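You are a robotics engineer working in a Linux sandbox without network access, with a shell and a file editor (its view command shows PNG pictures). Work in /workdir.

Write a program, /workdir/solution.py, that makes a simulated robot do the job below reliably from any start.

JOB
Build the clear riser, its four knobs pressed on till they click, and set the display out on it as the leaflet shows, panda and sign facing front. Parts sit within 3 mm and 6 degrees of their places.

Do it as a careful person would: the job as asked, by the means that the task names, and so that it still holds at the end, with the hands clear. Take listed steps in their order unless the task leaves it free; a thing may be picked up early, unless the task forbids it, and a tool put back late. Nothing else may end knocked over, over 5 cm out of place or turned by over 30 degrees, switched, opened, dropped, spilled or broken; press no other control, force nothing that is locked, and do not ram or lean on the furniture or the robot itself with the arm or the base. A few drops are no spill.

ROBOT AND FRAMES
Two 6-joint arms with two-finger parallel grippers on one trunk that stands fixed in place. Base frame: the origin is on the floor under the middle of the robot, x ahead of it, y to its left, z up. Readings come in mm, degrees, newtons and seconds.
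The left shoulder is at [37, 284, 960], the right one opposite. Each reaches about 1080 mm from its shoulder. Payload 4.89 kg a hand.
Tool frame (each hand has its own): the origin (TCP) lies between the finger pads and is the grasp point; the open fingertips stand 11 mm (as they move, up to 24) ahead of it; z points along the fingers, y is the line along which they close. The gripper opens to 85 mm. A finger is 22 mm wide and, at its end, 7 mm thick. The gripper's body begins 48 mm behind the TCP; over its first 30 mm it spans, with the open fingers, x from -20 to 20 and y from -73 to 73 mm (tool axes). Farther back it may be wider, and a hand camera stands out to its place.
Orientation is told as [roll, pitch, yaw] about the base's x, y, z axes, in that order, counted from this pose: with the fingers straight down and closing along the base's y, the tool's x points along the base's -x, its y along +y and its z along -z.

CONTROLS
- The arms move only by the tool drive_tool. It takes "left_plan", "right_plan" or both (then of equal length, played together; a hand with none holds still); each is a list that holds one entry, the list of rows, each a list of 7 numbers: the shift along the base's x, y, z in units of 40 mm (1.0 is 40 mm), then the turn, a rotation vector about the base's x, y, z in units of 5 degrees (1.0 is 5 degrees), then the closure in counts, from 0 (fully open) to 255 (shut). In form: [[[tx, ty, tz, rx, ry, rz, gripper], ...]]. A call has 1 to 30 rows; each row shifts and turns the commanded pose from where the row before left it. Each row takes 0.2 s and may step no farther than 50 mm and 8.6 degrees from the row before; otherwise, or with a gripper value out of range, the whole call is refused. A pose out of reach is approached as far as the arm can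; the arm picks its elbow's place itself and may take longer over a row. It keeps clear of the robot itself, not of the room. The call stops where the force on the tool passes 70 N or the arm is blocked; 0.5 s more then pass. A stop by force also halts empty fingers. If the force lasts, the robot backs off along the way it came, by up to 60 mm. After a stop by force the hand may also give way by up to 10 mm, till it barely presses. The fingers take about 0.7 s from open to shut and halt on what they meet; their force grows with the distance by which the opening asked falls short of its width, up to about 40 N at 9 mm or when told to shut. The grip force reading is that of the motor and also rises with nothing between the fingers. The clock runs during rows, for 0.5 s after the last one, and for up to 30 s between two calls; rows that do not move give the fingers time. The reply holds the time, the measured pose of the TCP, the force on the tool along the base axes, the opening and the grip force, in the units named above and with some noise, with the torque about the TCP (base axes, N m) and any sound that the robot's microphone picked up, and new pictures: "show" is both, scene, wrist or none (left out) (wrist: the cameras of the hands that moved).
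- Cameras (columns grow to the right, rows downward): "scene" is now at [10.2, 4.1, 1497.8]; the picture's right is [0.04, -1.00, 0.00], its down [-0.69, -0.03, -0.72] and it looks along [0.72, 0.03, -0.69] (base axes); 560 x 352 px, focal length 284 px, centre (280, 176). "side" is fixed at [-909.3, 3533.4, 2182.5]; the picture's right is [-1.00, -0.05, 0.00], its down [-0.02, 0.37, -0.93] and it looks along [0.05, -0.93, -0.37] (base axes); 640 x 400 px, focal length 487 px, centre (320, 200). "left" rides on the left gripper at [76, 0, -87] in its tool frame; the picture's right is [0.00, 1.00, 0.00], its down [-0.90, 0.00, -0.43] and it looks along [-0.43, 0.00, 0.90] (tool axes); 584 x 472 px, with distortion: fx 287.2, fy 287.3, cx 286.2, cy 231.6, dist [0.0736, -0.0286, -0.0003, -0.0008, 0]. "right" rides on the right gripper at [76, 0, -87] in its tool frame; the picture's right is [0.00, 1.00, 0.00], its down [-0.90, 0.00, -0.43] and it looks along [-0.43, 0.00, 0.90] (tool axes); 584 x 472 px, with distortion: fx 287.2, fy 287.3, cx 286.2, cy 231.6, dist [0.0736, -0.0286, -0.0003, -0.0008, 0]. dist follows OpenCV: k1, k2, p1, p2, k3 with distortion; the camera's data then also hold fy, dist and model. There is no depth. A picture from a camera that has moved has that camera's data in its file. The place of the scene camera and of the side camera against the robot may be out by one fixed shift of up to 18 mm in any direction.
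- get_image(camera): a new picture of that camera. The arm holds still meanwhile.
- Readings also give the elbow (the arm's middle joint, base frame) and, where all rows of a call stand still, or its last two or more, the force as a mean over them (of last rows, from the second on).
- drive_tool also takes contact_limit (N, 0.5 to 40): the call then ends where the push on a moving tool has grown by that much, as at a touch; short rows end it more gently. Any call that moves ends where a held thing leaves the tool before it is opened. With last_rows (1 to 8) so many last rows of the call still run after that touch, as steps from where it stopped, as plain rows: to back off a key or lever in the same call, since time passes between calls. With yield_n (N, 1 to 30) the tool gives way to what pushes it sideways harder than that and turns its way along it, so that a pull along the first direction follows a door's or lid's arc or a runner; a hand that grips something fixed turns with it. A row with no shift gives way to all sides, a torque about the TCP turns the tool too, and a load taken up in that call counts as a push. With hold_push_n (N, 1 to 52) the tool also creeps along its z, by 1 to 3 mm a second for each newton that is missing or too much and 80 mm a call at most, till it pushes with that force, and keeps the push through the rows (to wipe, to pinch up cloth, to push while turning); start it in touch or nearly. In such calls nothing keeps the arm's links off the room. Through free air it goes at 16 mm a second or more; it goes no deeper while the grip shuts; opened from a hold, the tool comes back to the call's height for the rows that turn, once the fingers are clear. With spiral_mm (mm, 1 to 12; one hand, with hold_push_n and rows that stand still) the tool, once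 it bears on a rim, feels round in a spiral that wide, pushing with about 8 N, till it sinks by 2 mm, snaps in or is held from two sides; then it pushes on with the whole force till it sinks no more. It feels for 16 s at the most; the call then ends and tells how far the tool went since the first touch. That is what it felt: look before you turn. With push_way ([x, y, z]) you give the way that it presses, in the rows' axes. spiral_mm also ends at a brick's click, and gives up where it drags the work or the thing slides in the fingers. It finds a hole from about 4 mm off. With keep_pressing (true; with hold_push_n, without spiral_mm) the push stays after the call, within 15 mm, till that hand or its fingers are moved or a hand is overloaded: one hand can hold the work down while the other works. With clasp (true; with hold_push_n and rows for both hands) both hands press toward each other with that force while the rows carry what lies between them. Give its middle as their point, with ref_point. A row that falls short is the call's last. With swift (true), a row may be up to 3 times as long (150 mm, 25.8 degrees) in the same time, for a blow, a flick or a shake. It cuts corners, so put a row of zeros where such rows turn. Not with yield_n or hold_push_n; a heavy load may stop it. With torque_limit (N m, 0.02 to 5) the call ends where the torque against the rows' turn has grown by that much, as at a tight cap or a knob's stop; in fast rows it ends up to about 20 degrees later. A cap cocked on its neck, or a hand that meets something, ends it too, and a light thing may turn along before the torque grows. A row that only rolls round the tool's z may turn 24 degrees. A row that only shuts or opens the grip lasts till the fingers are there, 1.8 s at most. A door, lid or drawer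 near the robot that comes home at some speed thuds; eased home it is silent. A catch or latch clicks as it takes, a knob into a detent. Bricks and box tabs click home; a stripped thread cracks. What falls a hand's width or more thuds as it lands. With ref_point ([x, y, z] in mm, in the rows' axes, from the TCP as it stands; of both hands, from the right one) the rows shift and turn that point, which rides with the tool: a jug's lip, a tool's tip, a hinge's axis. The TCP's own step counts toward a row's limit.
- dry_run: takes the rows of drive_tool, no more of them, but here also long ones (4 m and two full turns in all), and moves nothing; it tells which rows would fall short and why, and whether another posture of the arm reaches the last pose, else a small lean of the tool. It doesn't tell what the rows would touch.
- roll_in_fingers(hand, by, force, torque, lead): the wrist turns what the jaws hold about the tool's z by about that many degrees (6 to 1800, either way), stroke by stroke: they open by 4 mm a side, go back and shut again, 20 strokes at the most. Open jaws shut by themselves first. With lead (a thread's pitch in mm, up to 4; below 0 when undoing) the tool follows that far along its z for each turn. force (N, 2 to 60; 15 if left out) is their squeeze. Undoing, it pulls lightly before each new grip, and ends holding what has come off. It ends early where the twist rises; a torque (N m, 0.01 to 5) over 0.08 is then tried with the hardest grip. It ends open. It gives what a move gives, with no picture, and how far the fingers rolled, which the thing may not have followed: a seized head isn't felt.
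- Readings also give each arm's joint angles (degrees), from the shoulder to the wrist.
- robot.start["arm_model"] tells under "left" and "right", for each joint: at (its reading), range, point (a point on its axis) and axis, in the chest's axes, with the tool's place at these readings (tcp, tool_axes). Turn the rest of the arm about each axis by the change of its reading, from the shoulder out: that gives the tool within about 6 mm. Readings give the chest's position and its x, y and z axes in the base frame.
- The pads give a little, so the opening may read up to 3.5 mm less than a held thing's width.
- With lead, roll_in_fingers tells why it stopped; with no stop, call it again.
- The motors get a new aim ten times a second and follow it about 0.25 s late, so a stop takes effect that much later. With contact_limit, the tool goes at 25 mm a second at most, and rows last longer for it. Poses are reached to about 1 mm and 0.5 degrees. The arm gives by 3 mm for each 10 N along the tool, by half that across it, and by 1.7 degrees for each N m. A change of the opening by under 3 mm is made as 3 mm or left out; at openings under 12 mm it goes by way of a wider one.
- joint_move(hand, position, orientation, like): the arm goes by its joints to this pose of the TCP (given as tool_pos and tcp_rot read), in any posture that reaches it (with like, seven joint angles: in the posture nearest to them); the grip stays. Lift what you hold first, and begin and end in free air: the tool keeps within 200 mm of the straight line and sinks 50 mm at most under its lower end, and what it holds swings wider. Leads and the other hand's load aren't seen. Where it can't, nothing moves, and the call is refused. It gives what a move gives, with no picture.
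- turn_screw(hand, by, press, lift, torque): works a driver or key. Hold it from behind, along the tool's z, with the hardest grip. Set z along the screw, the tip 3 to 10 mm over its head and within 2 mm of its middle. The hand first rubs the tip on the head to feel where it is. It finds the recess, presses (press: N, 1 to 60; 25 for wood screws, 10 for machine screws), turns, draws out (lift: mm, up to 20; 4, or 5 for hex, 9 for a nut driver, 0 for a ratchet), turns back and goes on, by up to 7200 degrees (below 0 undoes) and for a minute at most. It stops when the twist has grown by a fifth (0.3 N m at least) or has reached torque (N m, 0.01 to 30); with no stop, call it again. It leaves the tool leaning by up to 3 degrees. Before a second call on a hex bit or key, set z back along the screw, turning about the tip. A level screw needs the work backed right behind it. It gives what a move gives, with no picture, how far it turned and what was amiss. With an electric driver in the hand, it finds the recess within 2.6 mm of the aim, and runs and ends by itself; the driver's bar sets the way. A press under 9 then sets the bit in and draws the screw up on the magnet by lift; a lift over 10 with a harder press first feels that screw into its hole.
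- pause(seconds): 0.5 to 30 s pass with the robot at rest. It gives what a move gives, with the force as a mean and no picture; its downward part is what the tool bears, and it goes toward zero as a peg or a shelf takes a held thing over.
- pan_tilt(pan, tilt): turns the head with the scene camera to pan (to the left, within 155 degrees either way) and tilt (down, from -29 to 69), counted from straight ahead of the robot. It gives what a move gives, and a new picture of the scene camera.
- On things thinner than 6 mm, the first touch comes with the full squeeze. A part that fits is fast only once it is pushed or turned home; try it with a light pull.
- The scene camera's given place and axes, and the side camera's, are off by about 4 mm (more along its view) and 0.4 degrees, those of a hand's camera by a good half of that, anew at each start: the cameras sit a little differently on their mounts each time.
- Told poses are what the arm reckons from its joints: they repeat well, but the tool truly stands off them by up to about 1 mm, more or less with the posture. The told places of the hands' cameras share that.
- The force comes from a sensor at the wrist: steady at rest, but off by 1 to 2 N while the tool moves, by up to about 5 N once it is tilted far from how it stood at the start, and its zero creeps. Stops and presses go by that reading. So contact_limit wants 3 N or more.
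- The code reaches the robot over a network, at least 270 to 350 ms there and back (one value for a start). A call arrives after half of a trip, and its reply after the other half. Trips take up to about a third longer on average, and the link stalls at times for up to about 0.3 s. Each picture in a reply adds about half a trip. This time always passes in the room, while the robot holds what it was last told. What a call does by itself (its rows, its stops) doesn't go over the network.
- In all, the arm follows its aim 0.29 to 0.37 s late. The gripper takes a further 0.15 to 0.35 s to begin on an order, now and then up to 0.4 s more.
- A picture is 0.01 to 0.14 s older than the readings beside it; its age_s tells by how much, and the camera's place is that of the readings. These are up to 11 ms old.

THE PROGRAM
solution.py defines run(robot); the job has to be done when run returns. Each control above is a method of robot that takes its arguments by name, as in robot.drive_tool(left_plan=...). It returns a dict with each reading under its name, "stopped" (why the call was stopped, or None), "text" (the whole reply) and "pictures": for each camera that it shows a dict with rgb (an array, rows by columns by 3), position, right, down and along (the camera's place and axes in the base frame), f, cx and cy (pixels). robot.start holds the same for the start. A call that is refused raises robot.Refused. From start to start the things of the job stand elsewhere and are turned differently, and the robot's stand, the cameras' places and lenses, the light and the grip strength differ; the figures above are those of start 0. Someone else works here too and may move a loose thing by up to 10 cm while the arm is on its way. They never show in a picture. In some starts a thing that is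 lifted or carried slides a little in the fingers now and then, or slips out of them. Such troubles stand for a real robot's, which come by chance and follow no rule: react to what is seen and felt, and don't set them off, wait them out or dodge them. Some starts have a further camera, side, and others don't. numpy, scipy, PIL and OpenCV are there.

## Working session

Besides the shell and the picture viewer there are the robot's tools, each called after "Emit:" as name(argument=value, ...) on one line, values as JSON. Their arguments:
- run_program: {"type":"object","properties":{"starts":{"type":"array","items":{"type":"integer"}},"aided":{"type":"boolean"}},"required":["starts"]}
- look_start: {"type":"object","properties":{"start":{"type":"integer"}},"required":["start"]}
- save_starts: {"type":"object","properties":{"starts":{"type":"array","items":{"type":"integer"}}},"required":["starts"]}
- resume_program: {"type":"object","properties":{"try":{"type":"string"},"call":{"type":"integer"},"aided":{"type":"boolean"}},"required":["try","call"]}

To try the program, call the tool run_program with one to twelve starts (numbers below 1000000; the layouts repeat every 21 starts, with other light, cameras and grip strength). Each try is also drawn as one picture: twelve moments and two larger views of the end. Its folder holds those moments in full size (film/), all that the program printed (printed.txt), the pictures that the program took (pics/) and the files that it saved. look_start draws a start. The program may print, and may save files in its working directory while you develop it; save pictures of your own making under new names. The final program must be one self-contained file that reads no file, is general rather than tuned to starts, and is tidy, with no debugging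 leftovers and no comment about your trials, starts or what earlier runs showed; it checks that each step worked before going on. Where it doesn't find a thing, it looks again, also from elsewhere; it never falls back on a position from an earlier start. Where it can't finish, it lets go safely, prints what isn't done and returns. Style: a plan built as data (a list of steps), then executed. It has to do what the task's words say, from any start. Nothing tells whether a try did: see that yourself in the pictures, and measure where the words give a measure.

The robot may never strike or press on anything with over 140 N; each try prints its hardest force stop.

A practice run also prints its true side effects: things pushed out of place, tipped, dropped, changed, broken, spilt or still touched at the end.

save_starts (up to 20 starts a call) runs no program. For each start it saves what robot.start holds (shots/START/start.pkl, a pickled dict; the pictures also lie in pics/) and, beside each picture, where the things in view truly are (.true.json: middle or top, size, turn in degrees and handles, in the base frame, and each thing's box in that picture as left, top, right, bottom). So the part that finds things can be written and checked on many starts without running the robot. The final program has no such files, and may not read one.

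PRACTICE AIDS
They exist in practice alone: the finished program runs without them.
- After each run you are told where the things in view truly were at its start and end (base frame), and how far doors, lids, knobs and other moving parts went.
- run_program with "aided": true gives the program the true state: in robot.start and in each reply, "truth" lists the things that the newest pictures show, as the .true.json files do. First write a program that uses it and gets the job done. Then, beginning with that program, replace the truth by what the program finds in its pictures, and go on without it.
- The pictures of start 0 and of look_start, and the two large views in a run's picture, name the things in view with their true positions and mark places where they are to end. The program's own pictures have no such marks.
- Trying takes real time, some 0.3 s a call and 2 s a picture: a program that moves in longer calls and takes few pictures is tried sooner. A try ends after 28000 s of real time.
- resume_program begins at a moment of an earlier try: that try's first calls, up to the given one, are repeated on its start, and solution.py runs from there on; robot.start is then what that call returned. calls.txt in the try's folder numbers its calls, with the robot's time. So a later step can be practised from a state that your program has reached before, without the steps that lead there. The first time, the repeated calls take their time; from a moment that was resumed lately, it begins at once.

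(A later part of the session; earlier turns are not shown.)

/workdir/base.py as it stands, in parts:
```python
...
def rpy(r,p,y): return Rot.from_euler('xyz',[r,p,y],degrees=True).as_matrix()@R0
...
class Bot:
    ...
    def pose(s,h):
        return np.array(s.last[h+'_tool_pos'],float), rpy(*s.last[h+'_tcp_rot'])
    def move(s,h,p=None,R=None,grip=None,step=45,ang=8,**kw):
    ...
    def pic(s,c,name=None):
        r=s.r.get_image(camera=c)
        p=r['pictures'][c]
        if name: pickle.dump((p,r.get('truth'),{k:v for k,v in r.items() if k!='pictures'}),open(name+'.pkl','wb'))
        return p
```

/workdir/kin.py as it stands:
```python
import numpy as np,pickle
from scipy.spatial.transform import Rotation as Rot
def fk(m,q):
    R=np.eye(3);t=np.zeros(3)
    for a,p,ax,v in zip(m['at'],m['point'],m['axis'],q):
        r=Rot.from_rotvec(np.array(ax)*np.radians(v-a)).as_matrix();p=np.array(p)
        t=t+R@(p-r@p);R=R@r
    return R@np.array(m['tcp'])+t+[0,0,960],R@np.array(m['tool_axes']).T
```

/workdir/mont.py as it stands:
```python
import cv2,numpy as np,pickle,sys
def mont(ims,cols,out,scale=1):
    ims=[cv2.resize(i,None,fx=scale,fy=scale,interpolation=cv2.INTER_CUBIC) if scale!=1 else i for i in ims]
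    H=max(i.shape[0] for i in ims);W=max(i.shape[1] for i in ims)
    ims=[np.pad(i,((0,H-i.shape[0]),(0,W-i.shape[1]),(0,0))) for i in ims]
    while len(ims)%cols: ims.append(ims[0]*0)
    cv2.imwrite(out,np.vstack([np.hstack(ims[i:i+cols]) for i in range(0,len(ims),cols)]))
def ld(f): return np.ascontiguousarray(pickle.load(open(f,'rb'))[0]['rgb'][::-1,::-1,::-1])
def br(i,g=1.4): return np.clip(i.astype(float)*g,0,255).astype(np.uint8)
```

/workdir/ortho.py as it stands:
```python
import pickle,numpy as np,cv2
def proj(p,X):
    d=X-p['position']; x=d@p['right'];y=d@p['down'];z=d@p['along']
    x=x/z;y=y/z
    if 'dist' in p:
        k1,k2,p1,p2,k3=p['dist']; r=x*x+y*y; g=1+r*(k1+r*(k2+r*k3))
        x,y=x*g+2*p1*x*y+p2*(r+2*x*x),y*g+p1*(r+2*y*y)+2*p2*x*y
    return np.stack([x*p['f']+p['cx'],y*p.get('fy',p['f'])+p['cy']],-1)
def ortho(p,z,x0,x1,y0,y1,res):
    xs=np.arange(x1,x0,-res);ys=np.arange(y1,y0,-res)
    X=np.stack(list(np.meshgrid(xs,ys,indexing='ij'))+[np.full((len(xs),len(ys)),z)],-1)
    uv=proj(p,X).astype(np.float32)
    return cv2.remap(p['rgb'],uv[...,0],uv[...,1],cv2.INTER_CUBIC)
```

View /workdir/v/a.png

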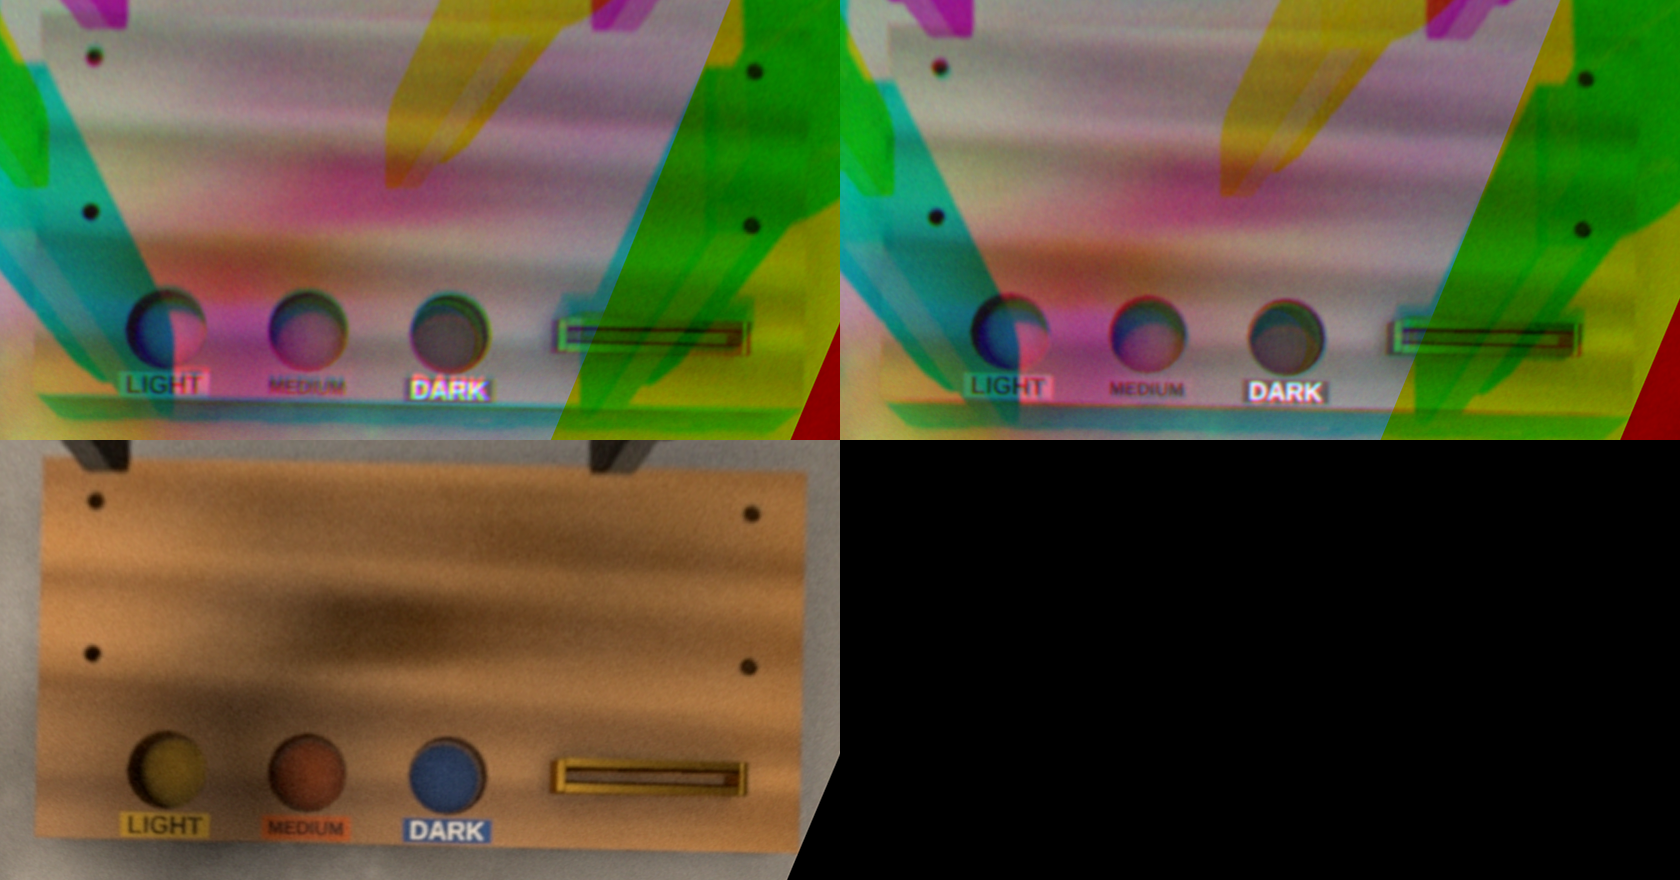

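```bash
cd /workdir; cat >> base.py <<'E'
CAM=np.array([76,0,-87.]); AL=np.array([-.4295,0,.903])
def view(b,h,target,dist,ang,name):
    R=rpy(*ang); p=np.array(target,float)-dist*(R@AL)-R@CAM
    b.move(h,p,R)
    return b.pic(h,name)
def brief(r,h):
    print(h,r['t'],r[h+'_tool_pos'],r[h+'_tcp_rot'],'F',r[h+'_contact_force'],'T',r[h+'_wrist_torque'],'w',r[h+'_grip_width'],r[h+'_grasp_force'],r['stopped'],{k:v for k,v in r.items() if 'sound' in k or 'hear' in k})
E
cat > e1.py <<'E'
def run(robot):
    b=Bot(robot)
    b.move('right',[500,-400,1050],rpy(0,0,0))
    for h,park in (('left',[500,450,1050]),('right',[500,-400,1050])):
        i=0
        for ang,d in [((0,0,0),260),((0,0,0),380),((0,20,0),280),((0,0,70),280),((0,0,140),280),((0,0,0),330),((0,0,-70),280),((0,0,-140),280),((0,-20,0),330),((20,0,0),300),((-20,0,0),300)]:
            view(b,h,(700,50,745),d,ang,f'cal_{h}{i}'); i+=1
        b.move(h,park,rpy(0,0,0))
    R=rpy(0,-22,25)
    tip=lambda x,y,z: np.array([x,y,z])-24*R[:,2]
    brief(b.move('right',tip(842,26,860),R,grip=255),'right')
    brief(b.move('right',tip(842,26,775),R),'right'); b.pic('right','t0')
    brief(b.move('right',tip(842,26,740),R,contact_limit=5),'right'); b.pic('right','t1')
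    p,_=b.pose('right')
    b.move('right',p+[0,0,2],R)
    for k in range(1,6):
        brief(b.move('right',p+[18*k,0,2],R,step=6),'right')
    print(b.last['text'])
    b.move('right',p+[85,0,2],R)
    b.move('right',p+[85,0,60],R)
    b.move('right',[600,-300,1000],rpy(0,0,0),grip=0)
E
cat base.py e1.py > solution.py
```

```text
(no output)
```

Emit:
run_program(starts=[0], aided=true)

```text
start 0: the program ran to its end; ended at 107 s after 61 calls; force stops 0; side effects: none; picture: runs/004_start0/film.png
truly, at the start (base frame, mm): riser plinth middle [903.0, 40.0, 756.0], turned -91.0 degrees; riser post middle [956.0, 454.0, 801.0], turned -89.0 degrees; riser post middle [956.0, 406.0, 801.0], turned -89.0 degrees; riser post middle [957.0, 358.0, 801.0], turned -89.0 degrees; riser post middle [958.0, 310.0, 801.0], turned -89.0 degrees; clear riser deck middle [688.0, 64.0, 755.0], turned 97.0 degrees; small cocoa tub middle [789.0, -239.0, 784.0], turned -104.0 degrees; small cocoa tub middle [968.0, -341.0, 784.0], turned 11.0 degrees; panda ornament middle [854.0, -469.0, 780.0], turned 110.0 degrees; oblong sweet dish middle [653.0, -201.0, 750.0], turned 82.0 degrees; foil truffle middle [660.0, -376.0, 750.0], turned 139.0 degrees; foil truffle middle [856.0, -224.0, 750.0], turned 96.0 degrees; foil truffle middle [882.0, -393.0, 750.0], turned -79.0 degrees; roast sample tin middle [784.0, 308.0, 771.0], turned -175.0 degrees; roast sample tin middle [787.0, 554.0, 771.0], turned 82.0 degrees; roast sample tin middle [705.0, 303.0, 771.0], turned 136.0 degrees
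truly, at the end (base frame, mm): riser plinth middle [984.0, 43.0, 756.0], turned -89.0 degrees; riser post middle [956.0, 454.0, 801.0], turned -89.0 degrees; riser post middle [956.0, 406.0, 801.0], turned -89.0 degrees; riser post middle [957.0, 358.0, 801.0], turned -89.0 degrees; riser post middle [958.0, 310.0, 801.0], turned -89.0 degrees; clear riser deck middle [688.0, 64.0, 755.0], turned 97.0 degrees; small cocoa tub middle [789.0, -239.0, 784.0], turned -104.0 degrees; small cocoa tub middle [968.0, -341.0, 784.0], turned 11.0 degrees; panda ornament middle [854.0, -469.0, 780.0], turned 110.0 degrees; oblong sweet dish middle [653.0, -201.0, 750.0], turned 82.0 degrees; foil truffle middle [660.0, -376.0, 750.0], turned 139.0 degrees; foil truffle middle [856.0, -224.0, 750.0], turned 96.0 degrees; foil truffle middle [882.0, -393.0, 750.0], turned -79.0 degrees; roast sample tin middle [784.0, 308.0, 771.0], turned -175.0 degrees; roast sample tin middle [787.0, 554.0, 771.0], turned 82.0 degrees; roast sample tin middle [705.0, 303.0, 771.0], turned 136.0 degrees
right 86.3 [833.7, 23.2, 882.4] [-0.3, -21.6, 25.0] F [-1.6, -0.5, 0.3] T [0.1, -0.19, -0.04] w 0.0 30.7 None {}
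right 87.7 [834.0, 21.5, 797.3] [0.3, -22.1, 24.8] F [-1.8, -0.2, 1.0] T [0.04, -0.16, -0.06] w 0.0 31.3 None {}
stopped stopped in row 1 (right hand): the force on the tool changed by as much as was asked; the commanded pose now lies on the row's line, as far along as the tool got
right 90.6 [833.9, 22.3, 770.8] [0.2, -22.1, 24.8] F [-1.9, 0.2, 1.5] T [-0.03, -0.17, -0.06] w 0.0 31.7 stopped in row 1 (right hand): the force on the tool changed by as much as was asked; the commanded pose now lies on the row's line, as far along as the tool got {}
right 94.2 [849.4, 22.5, 773.7] [0.4, -21.8, 24.8] F [-8.9, -0.2, 3.1] T [0.01, -0.17, -0.04] w 0.0 31.3 None {}
right 96.0 [869.7, 22.9, 772.3] [-0.2, -21.9, 25.1] F [-9.7, 0.2, 3.4] T [-0.04, -0.13, -0.05] w 0.0 31.3 None {}
right 97.9 [888.3, 22.4, 773.5] [-0.1, -21.8, 25.1] F [-9.8, -1.0, 3.9] T [0.05, -0.18, -0.05] w 0.0 31.6 None {}
right 99.5 [905.7, 22.2, 773.6] [0.3, -22.4, 24.5] F [-10.4, -0.8, 5.3] T [0.04, -0.11, -0.04] w 0.0 31.8 None {}
right 101.3 [923.7, 22.5, 773.2] [-0.1, -22.0, 25.3] F [-11.2, -1.5, 5.0] T [-0.04, -0.08, -0.06] w 0.0 31.2 None {}
t: 101.3
left_tool_pos: [499.8, 449.4, 1050.5]
left_tcp_rot: [0.1, 0.3, 0.4]
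left_contact_force: [0.3, -0.2, 0.1]
left_wrist_torque: [0.0, 0.03, 0.0]
left_grip_width: 85.3
left_grasp_force: 0.0
left_joint angles: [-21.4, -8.1, 0.0, 111.1, 102.7, 90.2, -21.0]
left_elbow: [7.1, 392.0, 1381.2]
right_tool_pos: [923.7, 22.5, 773.2]
right_tcp_rot: [-0.1, -22.0, 25.3]
right_contact_force: [-11.2, -1.5, 5.0]
right_wrist_torque: [-0.04, -0.08, -0.06]
right_grip_width: 0.0
right_grasp_force: 31.2
right_joint angles: [18.6, 72.7, 0.0, 36.1, 130.7, 87.6, -6.2]
right_elbow: [441.9, -284.0, 1086.9]
right joints allow a turn about the tool's z of: [180.0, -160.0]
chest position: [-0.3, 0.0, 960.2]
chest axes: [[1.0, 0.0, 0.0004], [0.0, 1.0, 0.0], [-0.0004, 0.0, 1.0]]
head pan, tilt: [2.4, 43.6]
```

```bash
cd /workdir; grep -E '^(left|right) [0-9]' runs/004_start0/printed.txt
```

```text
right 86.3 [833.7, 23.2, 882.4] [-0.3, -21.6, 25.0] F [-1.6, -0.5, 0.3] T [0.1, -0.19, -0.04] w 0.0 30.7 None {}
right 87.7 [834.0, 21.5, 797.3] [0.3, -22.1, 24.8] F [-1.8, -0.2, 1.0] T [0.04, -0.16, -0.06] w 0.0 31.3 None {}
right 90.6 [833.9, 22.3, 770.8] [0.2, -22.1, 24.8] F [-1.9, 0.2, 1.5] T [-0.03, -0.17, -0.06] w 0.0 31.7 stopped in row 1 (right hand): the force on the tool changed by as much as was asked; the commanded pose now lies on the row's line, as far along as the tool got {}
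right 94.2 [849.4, 22.5, 773.7] [0.4, -21.8, 24.8] F [-8.9, -0.2, 3.1] T [0.01, -0.17, -0.04] w 0.0 31.3 None {}
right 96.0 [869.7, 22.9, 772.3] [-0.2, -21.9, 25.1] F [-9.7, 0.2, 3.4] T [-0.04, -0.13, -0.05] w 0.0 31.3 None {}
right 97.9 [888.3, 22.4, 773.5] [-0.1, -21.8, 25.1] F [-9.8, -1.0, 3.9] T [0.05, -0.18, -0.05] w 0.0 31.6 None {}
right 99.5 [905.7, 22.2, 773.6] [0.3, -22.4, 24.5] F [-10.4, -0.8, 5.3] T [0.04, -0.11, -0.04] w 0.0 31.8 None {}
right 101.3 [923.7, 22.5, 773.2] [-0.1, -22.0, 25.3] F [-11.2, -1.5, 5.0] T [-0.04, -0.08, -0.06] w 0.0 31.2 None {}
```

```bash
cd /workdir; cat > base.py <<'E'
import numpy as np, cv2, pickle
from scipy.spatial.transform import Rotation as Rot
R0=np.diag([-1.,1.,-1.])
def rpy(r,p,y): return Rot.from_euler('xyz',[r,p,y],degrees=True).as_matrix()@R0
def torpy(R): return Rot.from_matrix(R@R0).as_euler('xyz',degrees=True)
def rz(a): return Rot.from_euler('z',a,degrees=True).as_matrix()
CAM=np.array([76,0,-87.]); AL=np.array([-.4295,0,.903])
class Bot:
    def __init__(s,robot):
        s.r=robot; s.last=robot.start; s.grip={'left':0,'right':0}; s.T={}
        s.cmd={h:s.pose(h) for h in s.grip}; s.note(robot.start)
    def note(s,r):
        s.truth=r.get('truth') or []
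    def find(s,name): return [t for t in s.truth if name in t['name']]
    def pose(s,h):
        return np.array(s.last[h+'_tool_pos'],float), rpy(*s.last[h+'_tcp_rot'])
    def moves(s,goals,step=45,ang=8,hold=0,**kw):
        d={};n=1
        for h,(p,R) in goals.items():
            p0,Ra=s.cmd[h]; p=p0 if p is None else np.array(p,float); R=Ra if R is None else R
            rv=Rot.from_matrix(R@Ra.T).as_rotvec(degrees=True)
            n=max(n,int(np.ceil(max(np.linalg.norm(p-p0)/step,np.linalg.norm(rv)/ang))))
            d[h]=(p-p0,rv); s.cmd[h]=(p,R)
        rows={h:[list(a/n/40)+list(b/n/5)+[s.grip[h]]]*n+[[0]*6+[s.grip[h]]]*hold for h,(a,b) in d.items()}
        for i in range(0,n+hold,30):
            s.last=s.r.drive_tool(**{h+'_plan':[r[i:i+30]] for h,r in rows.items()},**kw)
            if s.last['stopped']:
                for h in d: s.cmd[h]=s.pose(h)
                break
        s.note(s.last)
        return s.last
    def move(s,h,p=None,R=None,grip=None,**kw):
        if grip is not None: s.grip[h]=grip
        return s.moves({h:(p,R)},**kw)
    def pic(s,c,name=None):
        r=s.r.get_image(camera=c); s.note(r)
        p=r['pictures'][c]
        if name: pickle.dump((p,r.get('truth'),{k:v for k,v in s.last.items() if k!='pictures'}),open(name+'.pkl','wb'))
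        return p
def view(b,h,target,dist,ang,name):
    R=rpy(*ang); p=np.array(target,float)-dist*(R@AL)-R@CAM
    b.move(h,p,R,hold=2)
    return b.pic(h,name)
def brief(b,h,tag=''):
    r=b.last;p,R=b.pose(h);c,C=b.cmd[h]
    print(tag,h[0],r['t'],r[h+'_tool_pos'],'err',(p-c).round(1).tolist(),Rot.from_matrix(R@C.T).as_rotvec(degrees=True).round(1).tolist(),'F',r[h+'_contact_force'],'T',r[h+'_wrist_torque'],'w',r[h+'_grip_width'],r[h+'_grasp_force'],(r['stopped'] or '')[:70],{k:v for k,v in r.items() if 'sound' in k or 'hear' in k} or '')
def survey(b):
    for i,(l,r,pitch) in enumerate([((620,480,1080),(620,-80,1080),0),((830,420,1080),(830,-200,1080),-8),((700,150,1080),(720,-450,1080),-3)]):
        b.moves({'left':(l,rpy(0,pitch,0)),'right':(r,rpy(0,pitch,0))},hold=1)
        b.pic('left',f's{i}l');b.pic('right',f's{i}r')
E
cat > e1.py <<'E'
def run(robot):
    b=Bot(robot)
    survey(b)
    pl=b.find('plinth')[0]; c=np.array(pl['centre']); y=pl['yaw']
    if abs(y+90)>30 or abs(y+91)>.5: return
    b.move('left',[600,450,1050],rpy(0,0,0))
    h='right'
    for p in ([700,-200,950],[750,-150,900],[750,-150,880],[751,-150,880],[751,-149.5,880]):
        b.move(h,p,rpy(0,0,0)); brief(b,h,'mv')
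        for k in range(2):
            b.last=robot.pause(seconds=.5); brief(b,h,'  pause')
    for g in (40,80,120,160,200,220,230,255):
        b.move(h,grip=g); brief(b,h,f'g{g}')
    P=lambda u,v,z: np.array([c[0],c[1],0])+rz(y)@[u,v,z]
    h='left'; b.move('right',[600,-450,1050])
    R=rpy(0,0,y+90)
    b.move(h,P(-21,-60,860),R,grip=100,hold=2); brief(b,h)
    b.move(h,P(-21,-60,790),R); b.pic(h,'t0')
    b.move(h,P(-21,-60,760),R,contact_limit=4,step=3); brief(b,h,'touch')
    b.move(h,b.cmd[h][0]+[0,0,3]); b.move(h,grip=255); brief(b,h,'grip')
    p0=b.cmd[h][0]; c0=P(0,0,p0[2])
    for a in (2,4,6,8,10,5,0,-5):
        b.move(h,c0+rz(a)@(p0-c0),rz(a)@R,ang=2,hold=1); brief(b,h,f'rot{a}')
    b.pic('scene'); print(b.find('plinth'))
    b.move(h,grip=100); b.move(h,b.cmd[h][0]+[0,0,100])
E
cat base.py e1.py > solution.py
```

```text
(no output)
```

Emit:
run_program(starts=[0,2,9,13,16,18], aided=true)

```text
start 0: the program ran to its end; ended at 81 s after 51 calls; force stops 0; side effects: none; picture: runs/005_start0/film.png
truly, at the start (base frame, mm): riser plinth middle [903.0, 40.0, 756.0], turned -91.0 degrees; riser post middle [956.0, 454.0, 801.0], turned -89.0 degrees; riser post middle [956.0, 406.0, 801.0], turned -89.0 degrees; riser post middle [957.0, 358.0, 801.0], turned -89.0 degrees; riser post middle [958.0, 310.0, 801.0], turned -89.0 degrees; clear riser deck middle [688.0, 64.0, 755.0], turned 97.0 degrees; small cocoa tub middle [789.0, -239.0, 784.0], turned -104.0 degrees; small cocoa tub middle [968.0, -341.0, 784.0], turned 11.0 degrees; panda ornament middle [854.0, -469.0, 780.0], turned 110.0 degrees; oblong sweet dish middle [653.0, -201.0, 750.0], turned 82.0 degrees; foil truffle middle [660.0, -376.0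, 750.0], turned 139.0 degrees; foil truffle middle [856.0, -224.0, 750.0], turned 96.0 degrees; foil truffle middle [882.0, -393.0, 750.0], turned -79.0 degrees; roast sample tin middle [784.0, 308.0, 771.0], turned -175.0 degrees; roast sample tin middle [787.0, 554.0, 771.0], turned 82.0 degrees; roast sample tin middle [705.0, 303.0, 771.0], turned 136.0 degrees
truly, at the end (base frame, mm): riser plinth middle [905.0, 43.0, 756.0], turned -94.0 degrees; riser post middle [956.0, 454.0, 801.0], turned -89.0 degrees; riser post middle [957.0, 358.0, 801.0], turned -89.0 degrees; riser post middle [958.0, 310.0, 801.0], turned -89.0 degrees; clear riser deck middle [688.0, 64.0, 755.0], turned 97.0 degrees; small cocoa tub middle [789.0, -239.0, 784.0], turned -104.0 degrees; small cocoa tub middle [968.0, -341.0, 784.0], turned 11.0 degrees; panda ornament middle [854.0, -469.0, 780.0], turned 110.0 degrees; oblong sweet dish middle [653.0, -201.0, 750.0], turned 82.0 degrees; foil truffle middle [660.0, -376.0, 750.0], turned 139.0 degrees; foil truffle middle [882.0, -393.0, 750.0], turned -79.0 degrees; roast sample tin middle [784.0, 308.0, 771.0], turned -175.0 degrees; roast sample tin middle [787.0, 554.0, 771.0], turned 82.0 degrees; roast sample tin middle [705.0, 303.0, 771.0], turned 136.0 degrees; cocoa sign middle [791.0, -346.0, 776.0], turned -116.0 degrees; post block middle [957.0, 382.0, 749.0], turned -89.0 degrees
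-149.8, 879.7] err [0.1, -0.3, -0.3] [-0.2, -0.1, -0.1] F [-0.2, 0.3, 0.2] T [-0.06, -0.03, 0.0] w 58.0 0.0  
g120 r 41.3 [751.1, -149.8, 879.7] err [0.1, -0.3, -0.3] [-0.2, -0.1, -0.1] F [-0.5, 0.1, 0.1] T [-0.04, -0.06, 0.0] w 45.2 0.0  
g160 r 42.9 [751.1, -149.8, 879.7] err [0.1, -0.3, -0.3] [-0.2, -0.1, -0.1] F [-0.5, 0.4, 0.0] T [-0.08, -0.06, 0.0] w 32.0 0.1  
g200 r 44.7 [751.1, -149.9, 879.7] err [0.1, -0.4, -0.3] [-0.2, -0.1, -0.1] F [-0.3, 0.4, -0.1] T [-0.09, -0.03, 0.01] w 17.9 0.1  
g220 r 46.3 [751.1, -149.8, 879.7] err [0.1, -0.3, -0.3] [-0.2, -0.1, -0.1] F [-0.3, 0.3, 0.0] T [-0.07, -0.03, -0.01] w 11.2 0.0  
g230 r 48.2 [751.1, -149.8, 879.7] err [0.1, -0.3, -0.3] [-0.2, -0.1, -0.1] F [-0.5, 0.2, 0.0] T [-0.07, -0.06, 0.0] w 8.3 0.0  
g255 r 49.9 [751.1, -149.8, 879.7] err [0.1, -0.3, -0.3] [-0.2, -0.1, -0.1] F [-0.6, 0.0, 0.2] T [-0.03, -0.08, 0.01] w 0.0 28.5  
 l 56.5 [843.2, 62.2, 860.0] err [-0.2, 0.2, 0.0] [-0.2, -0.1, 0.1] F [-0.6, 0.2, -0.7] T [-0.02, -0.07, 0.04] w 52.5 0.1  
touch l 61.5 [843.6, 61.8, 766.4] err [0.0, 0.0, 0.0] [0.0, 0.0, 0.0] F [0.6, 0.6, 0.1] T [-0.04, 0.09, 0.02] w 52.5 0.7 stopped in row 10 (left hand): the force on the tool changed by as muc 
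grip l 64.3 [843.1, 60.7, 769.6] err [-0.5, -1.1, 0.2] [-0.1, 0.1, -0.1] F [0.1, -3.8, -0.1] T [-0.18, 0.13, -0.04] w 36.4 39.7  
rot2 l 65.7 [842.8, 60.2, 769.6] err [-0.1, 0.5, 0.2] [-0.1, -0.0, -1.6] F [-1.1, 2.2, 1.2] T [-0.02, 0.4, -0.86] w 36.4 40.2  
rot4 l 67.3 [842.5, 57.9, 769.5] err [0.3, 0.3, 0.1] [-0.0, 0.1, -1.8] F [-0.3, 1.1, -0.1] T [0.22, 0.15, -1.05] w 36.4 39.7  
rot6 l 69.0 [841.4, 55.6, 769.6] err [-0.2, 0.1, 0.2] [0.0, 0.0, -1.9] F [0.0, 0.6, 0.0] T [0.19, 0.18, -1.01] w 36.4 39.5  
rot8 l 70.4 [840.6, 53.5, 769.4] err [-0.5, 0.2, 0.0] [-0.0, 0.1, -2.0] F [-0.2, -0.3, 0.0] T [-0.06, 0.1, -1.17] w 36.4 39.9  
rot10 l 71.8 [840.4, 51.7, 769.4] err [-0.3, 0.5, 0.0] [0.1, 0.2, -2.2] F [-1.1, 1.8, -0.7] T [-0.66, -0.25, -1.16] w 36.4 39.6  
rot5 l 73.7 [842.2, 56.2, 769.3] err [0.3, -0.3, -0.1] [-0.1, 0.2, 1.2] F [-1.0, -3.1, 0.2] T [-0.09, -0.03, 0.65] w 36.4 40.2  
rot0 l 75.5 [844.4, 63.0, 769.0] err [0.8, 1.2, -0.4] [0.2, -0.0, 1.7] F [0.9, 2.0, 0.0] T [-0.04, 0.04, 1.1] w 36.4 39.8  
rot-5 l 77.3 [846.2, 67.6, 769.0] err [0.5, 0.7, -0.4] [0.0, 0.2, 1.9] F [0.1, 1.5, -0.5] T [0.02, 0.04, 1.1] w 36.4 40.1  
[{'name': 'riser plinth', 'centre': [905.0, 43.0, 756.0], 'size': [380.0, 190.0, 32.0], 'yaw': -94.0, 'tilt': 0, 'foot_top_z': [740.0, 772.0]}]

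start 2: the program ran to its end; ended at 13 s after 9 calls; force stops 0; side effects: none; picture: runs/005_start2/film.png
truly, at the start (base frame, mm): riser plinth middle [886.0, -51.0, 756.0], turned -95.0 degrees; riser post middle [924.0, 331.0, 801.0], turned -86.0 degrees; riser post middle [927.0, 283.0, 801.0], turned -86.0 degrees; riser post middle [930.0, 235.0, 801.0], turned -86.0 degrees; riser post middle [933.0, 187.0, 801.0], turned -86.0 degrees; clear riser deck middle [684.0, -63.0, 755.0], turned -95.0 degrees; small cocoa tub middle [868.0, -457.0, 784.0], turned 138.0 degrees; small cocoa tub middle [1133.0, -289.0, 784.0], turned 85.0 degrees; panda ornament middle [822.0, -323.0, 780.0], turned 153.0 degrees; oblong sweet dish middle [1026.0, -314.0, 750.0], turned 87.0 degrees; foil truffle middle [866.0, -547.0, 750.0], turned -105.0 degrees; foil truffle middle [662.0, -339.0, 750.0], turned 154.0 degrees; foil truffle middle [755.0, -348.0, 750.0], turned -39.0 degrees; roast sample tin middle [681.0, 217.0, 771.0], turned -125.0 degrees; roast sample tin middle [940.0, 420.0, 771.0], turned 119.0 degrees; roast sample tin middle [774.0, 209.0, 771.0], turned 160.0 degrees
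truly, at the end (base frame, mm): riser plinth middle [886.0, -51.0, 756.0], turned -95.0 degrees; riser post middle [924.0, 331.0, 801.0], turned -86.0 degrees; riser post middle [927.0, 283.0, 801.0], turned -86.0 degrees; riser post middle [930.0, 235.0, 801.0], turned -86.0 degrees; riser post middle [933.0, 187.0, 801.0], turned -86.0 degrees; clear riser deck middle [684.0, -63.0, 755.0], turned -95.0 degrees; small cocoa tub middle [868.0, -457.0, 784.0], turned 138.0 degrees; small cocoa tub middle [1133.0, -289.0, 784.0], turned 85.0 degrees; panda ornament middle [822.0, -323.0, 780.0], turned 153.0 degrees; oblong sweet dish middle [1026.0, -314.0, 750.0], turned 87.0 degrees; foil truffle middle [866.0, -547.0, 750.0], turned -105.0 degrees; foil truffle middle [662.0, -339.0, 750.0], turned 154.0 degrees; foil truffle middle [755.0, -348.0, 750.0], turned -39.0 degrees; roast sample tin middle [681.0, 217.0, 771.0], turned -125.0 degrees; roast sample tin middle [940.0, 420.0, 771.0], turned 119.0 degrees; roast sample tin middle [774.0, 209.0, 771.0], turned 160.0 degrees

start 9: the program ran to its end; ended at 11 s after 9 calls; force stops 0; side effects: none; picture: runs/005_start9/film.png
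truly, at the start (base frame, mm): riser plinth middle [868.0, 160.0, 756.0], turned -88.0 degrees; riser post middle [930.0, 543.0, 801.0], turned -90.0 degrees; riser post middle [930.0, 495.0, 801.0], turned -90.0 degrees; riser post middle [930.0, 447.0, 801.0], turned -90.0 degrees; riser post middle [930.0, 399.0, 801.0], turned -90.0 degrees; clear riser deck middle [679.0, 146.0, 755.0], turned -93.0 degrees; small cocoa tub middle [777.0, -241.0, 784.0], turned -162.0 degrees; small cocoa tub middle [1050.0, -4.0, 784.0], turned -148.0 degrees; panda ornament middle [710.0, -342.0, 780.0], turned 80.0 degrees; oblong sweet dish middle [833.0, -131.0, 750.0], turned -102.0 degrees; foil truffle middle [929.0, -337.0, 750.0], turned -25.0 degrees; foil truffle middle [714.0, -112.0, 750.0], turned -139.0 degrees; foil truffle middle [882.0, -364.0, 750.0], turned -139.0 degrees; roast sample tin middle [1003.0, 465.0, 771.0], turned -16.0 degrees; roast sample tin middle [1004.0, 602.0, 771.0], turned -48.0 degrees; roast sample tin middle [688.0, 537.0, 771.0], turned -92.0 degrees
truly, at the end (base frame, mm): riser plinth middle [868.0, 160.0, 756.0], turned -88.0 degrees; riser post middle [930.0, 543.0, 801.0], turned -90.0 degrees; riser post middle [930.0, 495.0, 801.0], turned -90.0 degrees; riser post middle [930.0, 447.0, 801.0], turned -90.0 degrees; riser post middle [930.0, 399.0, 801.0], turned -90.0 degrees; clear riser deck middle [679.0, 146.0, 755.0], turned -93.0 degrees; small cocoa tub middle [777.0, -241.0, 784.0], turned -162.0 degrees; small cocoa tub middle [1050.0, -4.0, 784.0], turned -148.0 degrees; panda ornament middle [710.0, -342.0, 780.0], turned 80.0 degrees; oblong sweet dish middle [833.0, -131.0, 750.0], turned -102.0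 degrees; foil truffle middle [929.0, -337.0, 750.0], turned -25.0 degrees; foil truffle middle [714.0, -112.0, 750.0], turned -139.0 degrees; foil truffle middle [882.0, -364.0, 750.0], turned -139.0 degrees; roast sample tin middle [1003.0, 465.0, 771.0], turned -16.0 degrees; roast sample tin middle [1004.0, 602.0, 771.0], turned -48.0 degrees; roast sample tin middle [688.0, 537.0, 771.0], turned -92.0 degrees

start 13: the program ran to its end; ended at 13 s after 9 calls; force stops 0; side effects: none; picture: runs/005_start13/film.png
truly, at the start (base frame, mm): riser plinth middle [1009.0, -108.0, 756.0], turned -170.0 degrees; riser post middle [941.0, 372.0, 801.0], turned -102.0 degrees; riser post middle [931.0, 325.0, 801.0], turned -102.0 degrees; riser post middle [921.0, 278.0, 801.0], turned -102.0 degrees; riser post middle [911.0, 231.0, 801.0], turned -102.0 degrees; clear riser deck middle [690.0, 36.0, 755.0], turned -90.0 degrees; small cocoa tub middle [650.0, -211.0, 784.0], turned 112.0 degrees; small cocoa tub middle [755.0, -475.0, 784.0], turned -90.0 degrees; panda ornament middle [737.0, -272.0, 780.0], turned -63.0 degrees; oblong sweet dish middle [835.0, -365.0, 750.0], turned 82.0 degrees; foil truffle middle [950.0, -472.0, 750.0], turned -77.0 degrees; foil truffle middle [601.0, -108.0, 750.0], turned -79.0 degrees; foil truffle middle [749.0, -393.0, 750.0], turned 155.0 degrees; roast sample tin middle [653.0, 380.0, 771.0], turned -5.0 degrees; roast sample tin middle [791.0, 489.0, 771.0], turned 13.0 degrees; roast sample tin middle [805.0, 200.0, 771.0], turned 44.0 degrees
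truly, at the end (base frame, mm): riser plinth middle [1009.0, -108.0, 756.0], turned -170.0 degrees; riser post middle [941.0, 372.0, 801.0], turned -102.0 degrees; riser post middle [931.0, 325.0, 801.0], turned -102.0 degrees; riser post middle [921.0, 278.0, 801.0], turned -102.0 degrees; riser post middle [911.0, 231.0, 801.0], turned -102.0 degrees; clear riser deck middle [690.0, 36.0, 755.0], turned -90.0 degrees; small cocoa tub middle [650.0, -211.0, 784.0], turned 112.0 degrees; small cocoa tub middle [755.0, -475.0, 784.0], turned -90.0 degrees; panda ornament middle [737.0, -272.0, 780.0], turned -63.0 degrees; oblong sweet dish middle [835.0, -365.0, 750.0], turned 82.0 degrees; foil truffle middle [950.0, -472.0, 750.0], turned -77.0 degrees; foil truffle middle [601.0, -108.0, 750.0], turned -79.0 degrees; foil truffle middle [749.0, -393.0, 750.0], turned 155.0 degrees; roast sample tin middle [653.0, 380.0, 771.0], turned -5.0 degrees; roast sample tin middle [791.0, 489.0, 771.0], turned 13.0 degrees; roast sample tin middle [805.0, 200.0, 771.0], turned 44.0 degrees

start 16: the program ran to its end; ended at 12 s after 9 calls; force stops 0; side effects: none; picture: runs/005_start16/film.png
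truly, at the start (base frame, mm): riser plinth middle [998.0, -78.0, 756.0], turned 3.0 degrees; riser post middle [937.0, 489.0, 801.0], turned -101.0 degrees; riser post middle [928.0, 442.0, 801.0], turned -101.0 degrees; riser post middle [918.0, 395.0, 801.0], turned -101.0 degrees; riser post middle [909.0, 347.0, 801.0], turned -101.0 degrees; clear riser deck middle [682.0, 28.0, 755.0], turned -90.0 degrees; small cocoa tub middle [990.0, -247.0, 784.0], turned -21.0 degrees; small cocoa tub middle [774.0, -451.0, 784.0], turned -56.0 degrees; panda ornament middle [877.0, -475.0, 780.0], turned -95.0 degrees; oblong sweet dish middle [1001.0, -384.0, 750.0], turned 140.0 degrees; foil truffle middle [733.0, -341.0, 750.0], turned 19.0 degrees; foil truffle middle [851.0, -223.0, 750.0], turned 99.0 degrees; foil truffle middle [873.0, -291.0, 750.0], turned -133.0 degrees; roast sample tin middle [716.0, 413.0, 771.0], turned 134.0 degrees; roast sample tin middle [749.0, 311.0, 771.0], turned 110.0 degrees; roast sample tin middle [787.0, 120.0, 771.0], turned 122.0 degrees
truly, at the end (base frame, mm): riser plinth middle [998.0, -78.0, 756.0], turned 3.0 degrees; riser post middle [937.0, 489.0, 801.0], turned -101.0 degrees; riser post middle [928.0, 442.0, 801.0], turned -101.0 degrees; riser post middle [918.0, 395.0, 801.0], turned -101.0 degrees; riser post middle [909.0, 347.0, 801.0], turned -101.0 degrees; clear riser deck middle [682.0, 28.0, 755.0], turned -90.0 degrees; small cocoa tub middle [990.0, -247.0, 784.0], turned -21.0 degrees; small cocoa tub middle [774.0, -451.0, 784.0], turned -56.0 degrees; panda ornament middle [877.0, -475.0, 780.0], turned -95.0 degrees; oblong sweet dish middle [1001.0, -384.0, 750.0], turned 140.0 degrees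; foil truffle middle [733.0, -341.0, 750.0], turned 19.0 degrees; foil truffle middle [851.0, -223.0, 750.0], turned 99.0 degrees; foil truffle middle [873.0, -291.0, 750.0], turned -133.0 degrees; roast sample tin middle [716.0, 413.0, 771.0], turned 134.0 degrees; roast sample tin middle [749.0, 311.0, 771.0], turned 110.0 degrees; roast sample tin middle [787.0, 120.0, 771.0], turned 122.0 degrees

start 18: the program ran to its end; ended at 10 s after 9 calls; force stops 0; side effects: none; picture: runs/005_start18/film.png
truly, at the start (base frame, mm): riser plinth middle [1011.0, 111.0, 756.0], turned 0.0 degrees; riser post middle [922.0, 511.0, 801.0], turned -84.0 degrees; riser post middle [927.0, 463.0, 801.0], turned -84.0 degrees; riser post middle [931.0, 416.0, 801.0], turned -84.0 degrees; riser post middle [936.0, 368.0, 801.0], turned -84.0 degrees; clear riser deck middle [733.0, 150.0, 755.0], turned -88.0 degrees; small cocoa tub middle [884.0, -72.0, 784.0], turned 137.0 degrees; small cocoa tub middle [828.0, -299.0, 784.0], turned 123.0 degrees; panda ornament middle [914.0, -353.0, 780.0], turned -173.0 degrees; oblong sweet dish middle [869.0, -190.0, 750.0], turned -43.0 degrees; foil truffle middle [984.0, -146.0, 750.0], turned -117.0 degrees; foil truffle middle [618.0, -183.0, 750.0], turned 113.0 degrees; foil truffle middle [750.0, -374.0, 750.0], turned 168.0 degrees; roast sample tin middle [935.0, 653.0, 771.0], turned 1.0 degrees; roast sample tin middle [678.0, 536.0, 771.0], turned 92.0 degrees; roast sample tin middle [866.0, 253.0, 771.0], turned -21.0 degrees
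truly, at the end (base frame, mm): riser plinth middle [1011.0, 111.0, 756.0], turned 0.0 degrees; riser post middle [922.0, 511.0, 801.0], turned -84.0 degrees; riser post middle [927.0, 463.0, 801.0], turned -84.0 degrees; riser post middle [931.0, 416.0, 801.0], turned -84.0 degrees; riser post middle [936.0, 368.0, 801.0], turned -84.0 degrees; clear riser deck middle [733.0, 150.0, 755.0], turned -88.0 degrees; small cocoa tub middle [884.0, -72.0, 784.0], turned 137.0 degrees; small cocoa tub middle [828.0, -299.0, 784.0], turned 123.0 degrees; panda ornament middle [914.0, -353.0, 780.0], turned -173.0 degrees; oblong sweet dish middle [869.0, -190.0, 750.0], turned -43.0 degrees; foil truffle middle [984.0, -146.0, 750.0], turned -117.0 degrees; foil truffle middle [618.0, -183.0, 750.0], turned 113.0 degrees; foil truffle middle [750.0, -374.0, 750.0], turned 168.0 degrees; roast sample tin middle [935.0, 653.0, 771.0], turned 1.0 degrees; roast sample tin middle [678.0, 536.0, 771.0], turned 92.0 degrees; roast sample tin middle [866.0, 253.0, 771.0], turned -21.0 degrees
```

```bash
cd /workdir; ls -ld --time-style=full-iso runs/*
```

```text
drwxr-xr-x 4 agent agent 4096 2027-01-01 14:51:25.945946826 +0000 runs/002_start0
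drwxr-xr-x 4 agent agent 4096 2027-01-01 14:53:09.345950605 +0000 runs/003_start0
drwxr-xr-x 4 agent agent 4096 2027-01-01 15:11:44.145991350 +0000 runs/004_start0
drwxr-xr-x 4 agent agent 4096 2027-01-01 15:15:55.442000535 +0000 runs/005_start0
drwxr-xr-x 4 agent agent 4096 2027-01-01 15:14:24.709997219 +0000 runs/005_start13
drwxr-xr-x 4 agent agent 4096 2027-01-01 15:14:37.181997675 +0000 runs/005_start16
drwxr-xr-x 4 agent agent 4096 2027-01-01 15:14:23.501997175 +0000 runs/005_start18
drwxr-xr-x 4 agent agent 4096 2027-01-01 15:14:37.621997691 +0000 runs/005_start2
drwxr-xr-x 4 agent agent 4096 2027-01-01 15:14:22.929997154 +0000 runs/005_start9
```

```bash
cd /workdir
head -30 runs/005_start0/printed.txt | cut -c1-110; python -c "
from mont import *
mont([ld(f'runs/005_start{s}/s{i}{h}.pkl') for s in (9,18) for h in 'lr' for i in range(3)],3,'v/a.png')"
```

```text
mv r 17.5 [700.4, -199.8, 949.7] err [0.4, 0.2, -0.3] [-0.3, 0.0, -0.1] F [-0.1, 0.0, -0.2] T [0.01, -0.03, 0.
  pause r 18.8 [700.4, -200.2, 949.6] err [0.4, -0.2, -0.4] [-0.2, -0.1, -0.1] F [0.1, -0.1, 0.0] T [0.01, 0.0
  pause r 20.2 [700.4, -200.2, 949.6] err [0.4, -0.2, -0.4] [-0.2, -0.1, -0.1] F [0.0, 0.2, 0.0] T [-0.03, -0.
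mv r 21.6 [750.0, -149.9, 899.8] err [0.0, 0.1, -0.2] [-0.3, 0.0, -0.1] F [-0.1, -0.1, -0.6] T [0.03, -0.04, -
  pause r 23.0 [749.9, -150.2, 899.7] err [-0.1, -0.2, -0.3] [-0.2, -0.1, -0.1] F [-0.1, -0.4, -0.6] T [0.03, 
  pause r 24.4 [749.9, -150.2, 899.6] err [-0.1, -0.2, -0.4] [-0.2, -0.1, -0.1] F [0.0, -0.2, -0.3] T [0.01, 0
mv r 25.6 [750.1, -150.1, 879.6] err [0.1, -0.1, -0.4] [-0.2, 0.0, -0.1] F [-0.3, 0.2, 0.3] T [-0.04, -0.04, 0
  pause r 26.9 [750.1, -150.1, 879.5] err [0.1, -0.1, -0.5] [-0.2, -0.1, -0.1] F [-0.4, 0.1, 0.1] T [-0.01, -0
  pause r 28.2 [750.1, -150.1, 879.5] err [0.1, -0.1, -0.5] [-0.2, -0.1, -0.1] F [-0.5, 0.1, 0.2] T [-0.03, -0
mv r 29.5 [751.1, -149.9, 879.8] err [0.1, 0.1, -0.2] [-0.2, -0.1, -0.1] F [-0.4, 0.1, 0.1] T [-0.04, -0.04, 0
  pause r 30.8 [751.1, -149.8, 879.7] err [0.1, 0.2, -0.3] [-0.2, -0.1, -0.1] F [-0.6, 0.1, 0.0] T [-0.04, -0.
  pause r 32.1 [751.1, -149.8, 879.7] err [0.1, 0.2, -0.3] [-0.2, -0.1, -0.1] F [-0.3, 0.3, 0.0] T [-0.06, -0.
mv r 33.4 [751.1, -149.9, 879.7] err [0.1, -0.4, -0.3] [-0.2, -0.1, -0.1] F [-0.6, 0.3, 0.0] T [-0.07, -0.08, 
  pause r 34.8 [751.1, -149.9, 879.7] err [0.1, -0.4, -0.3] [-0.2, -0.1, -0.1] F [-0.2, 0.1, 0.1] T [-0.03, -0
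  pause r 36.1 [751.1, -149.8, 879.7] err [0.1, -0.3, -0.3] [-0.2, -0.1, -0.1] F [-0.5, 0.4, -0.1] T [-0.08, -
g40 r 37.9 [751.1, -149.8, 879.7] err [0.1, -0.3, -0.3] [-0.2, -0.1, -0.1] F [-0.5, 0.2, 0.0] T [-0.05, -0.05,
g80 r 39.5 [751.1, -149.8, 879.7] err [0.1, -0.3, -0.3] [-0.2, -0.1, -0.1] F [-0.2, 0.3, 0.2] T [-0.06, -0.03,
g120 r 41.3 [751.1, -149.8, 879.7] err [0.1, -0.3, -0.3] [-0.2, -0.1, -0.1] F [-0.5, 0.1, 0.1] T [-0.04, -0.06
g160 r 42.9 [751.1, -149.8, 879.7] err [0.1, -0.3, -0.3] [-0.2, -0.1, -0.1] F [-0.5, 0.4, 0.0] T [-0.08, -0.06
g200 r 44.7 [751.1, -149.9, 879.7] err [0.1, -0.4, -0.3] [-0.2, -0.1, -0.1] F [-0.3, 0.4, -0.1] T [-0.09, -0.0
g220 r 46.3 [751.1, -149.8, 879.7] err [0.1, -0.3, -0.3] [-0.2, -0.1, -0.1] F [-0.3, 0.3, 0.0] T [-0.07, -0.03
g230 r 48.2 [751.1, -149.8, 879.7] err [0.1, -0.3, -0.3] [-0.2, -0.1, -0.1] F [-0.5, 0.2, 0.0] T [-0.07, -0.06
g255 r 49.9 [751.1, -149.8, 879.7] err [0.1, -0.3, -0.3] [-0.2, -0.1, -0.1] F [-0.6, 0.0, 0.2] T [-0.03, -0.08
 l 56.5 [843.2, 62.2, 860.0] err [-0.2, 0.2, 0.0] [-0.2, -0.1, 0.1] F [-0.6, 0.2, -0.7] T [-0.02, -0.07, 0.04]
touch l 61.5 [843.6, 61.8, 766.4] err [0.0, 0.0, 0.0] [0.0, 0.0, 0.0] F [0.6, 0.6, 0.1] T [-0.04, 0.09, 0.02] 
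grip l 64.3 [843.1, 60.7, 769.6] err [-0.5, -1.1, 0.2] [-0.1, 0.1, -0.1] F [0.1, -3.8, -0.1] T [-0.18, 0.13, -
rot2 l 65.7 [842.8, 60.2, 769.6] err [-0.1, 0.5, 0.2] [-0.1, -0.0, -1.6] F [-1.1, 2.2, 1.2] T [-0.02, 0.4, -0.
rot4 l 67.3 [842.5, 57.9, 769.5] err [0.3, 0.3, 0.1] [-0.0, 0.1, -1.8] F [-0.3, 1.1, -0.1] T [0.22, 0.15, -1.0
rot6 l 69.0 [841.4, 55.6, 769.6] err [-0.2, 0.1, 0.2] [0.0, 0.0, -1.9] F [0.0, 0.6, 0.0] T [0.19, 0.18, -1.01]
rot8 l 70.4 [840.6, 53.5, 769.4] err [-0.5, 0.2, 0.0] [-0.0, 0.1, -2.0] F [-0.2, -0.3, 0.0] T [-0.06, 0.1, -1.
```

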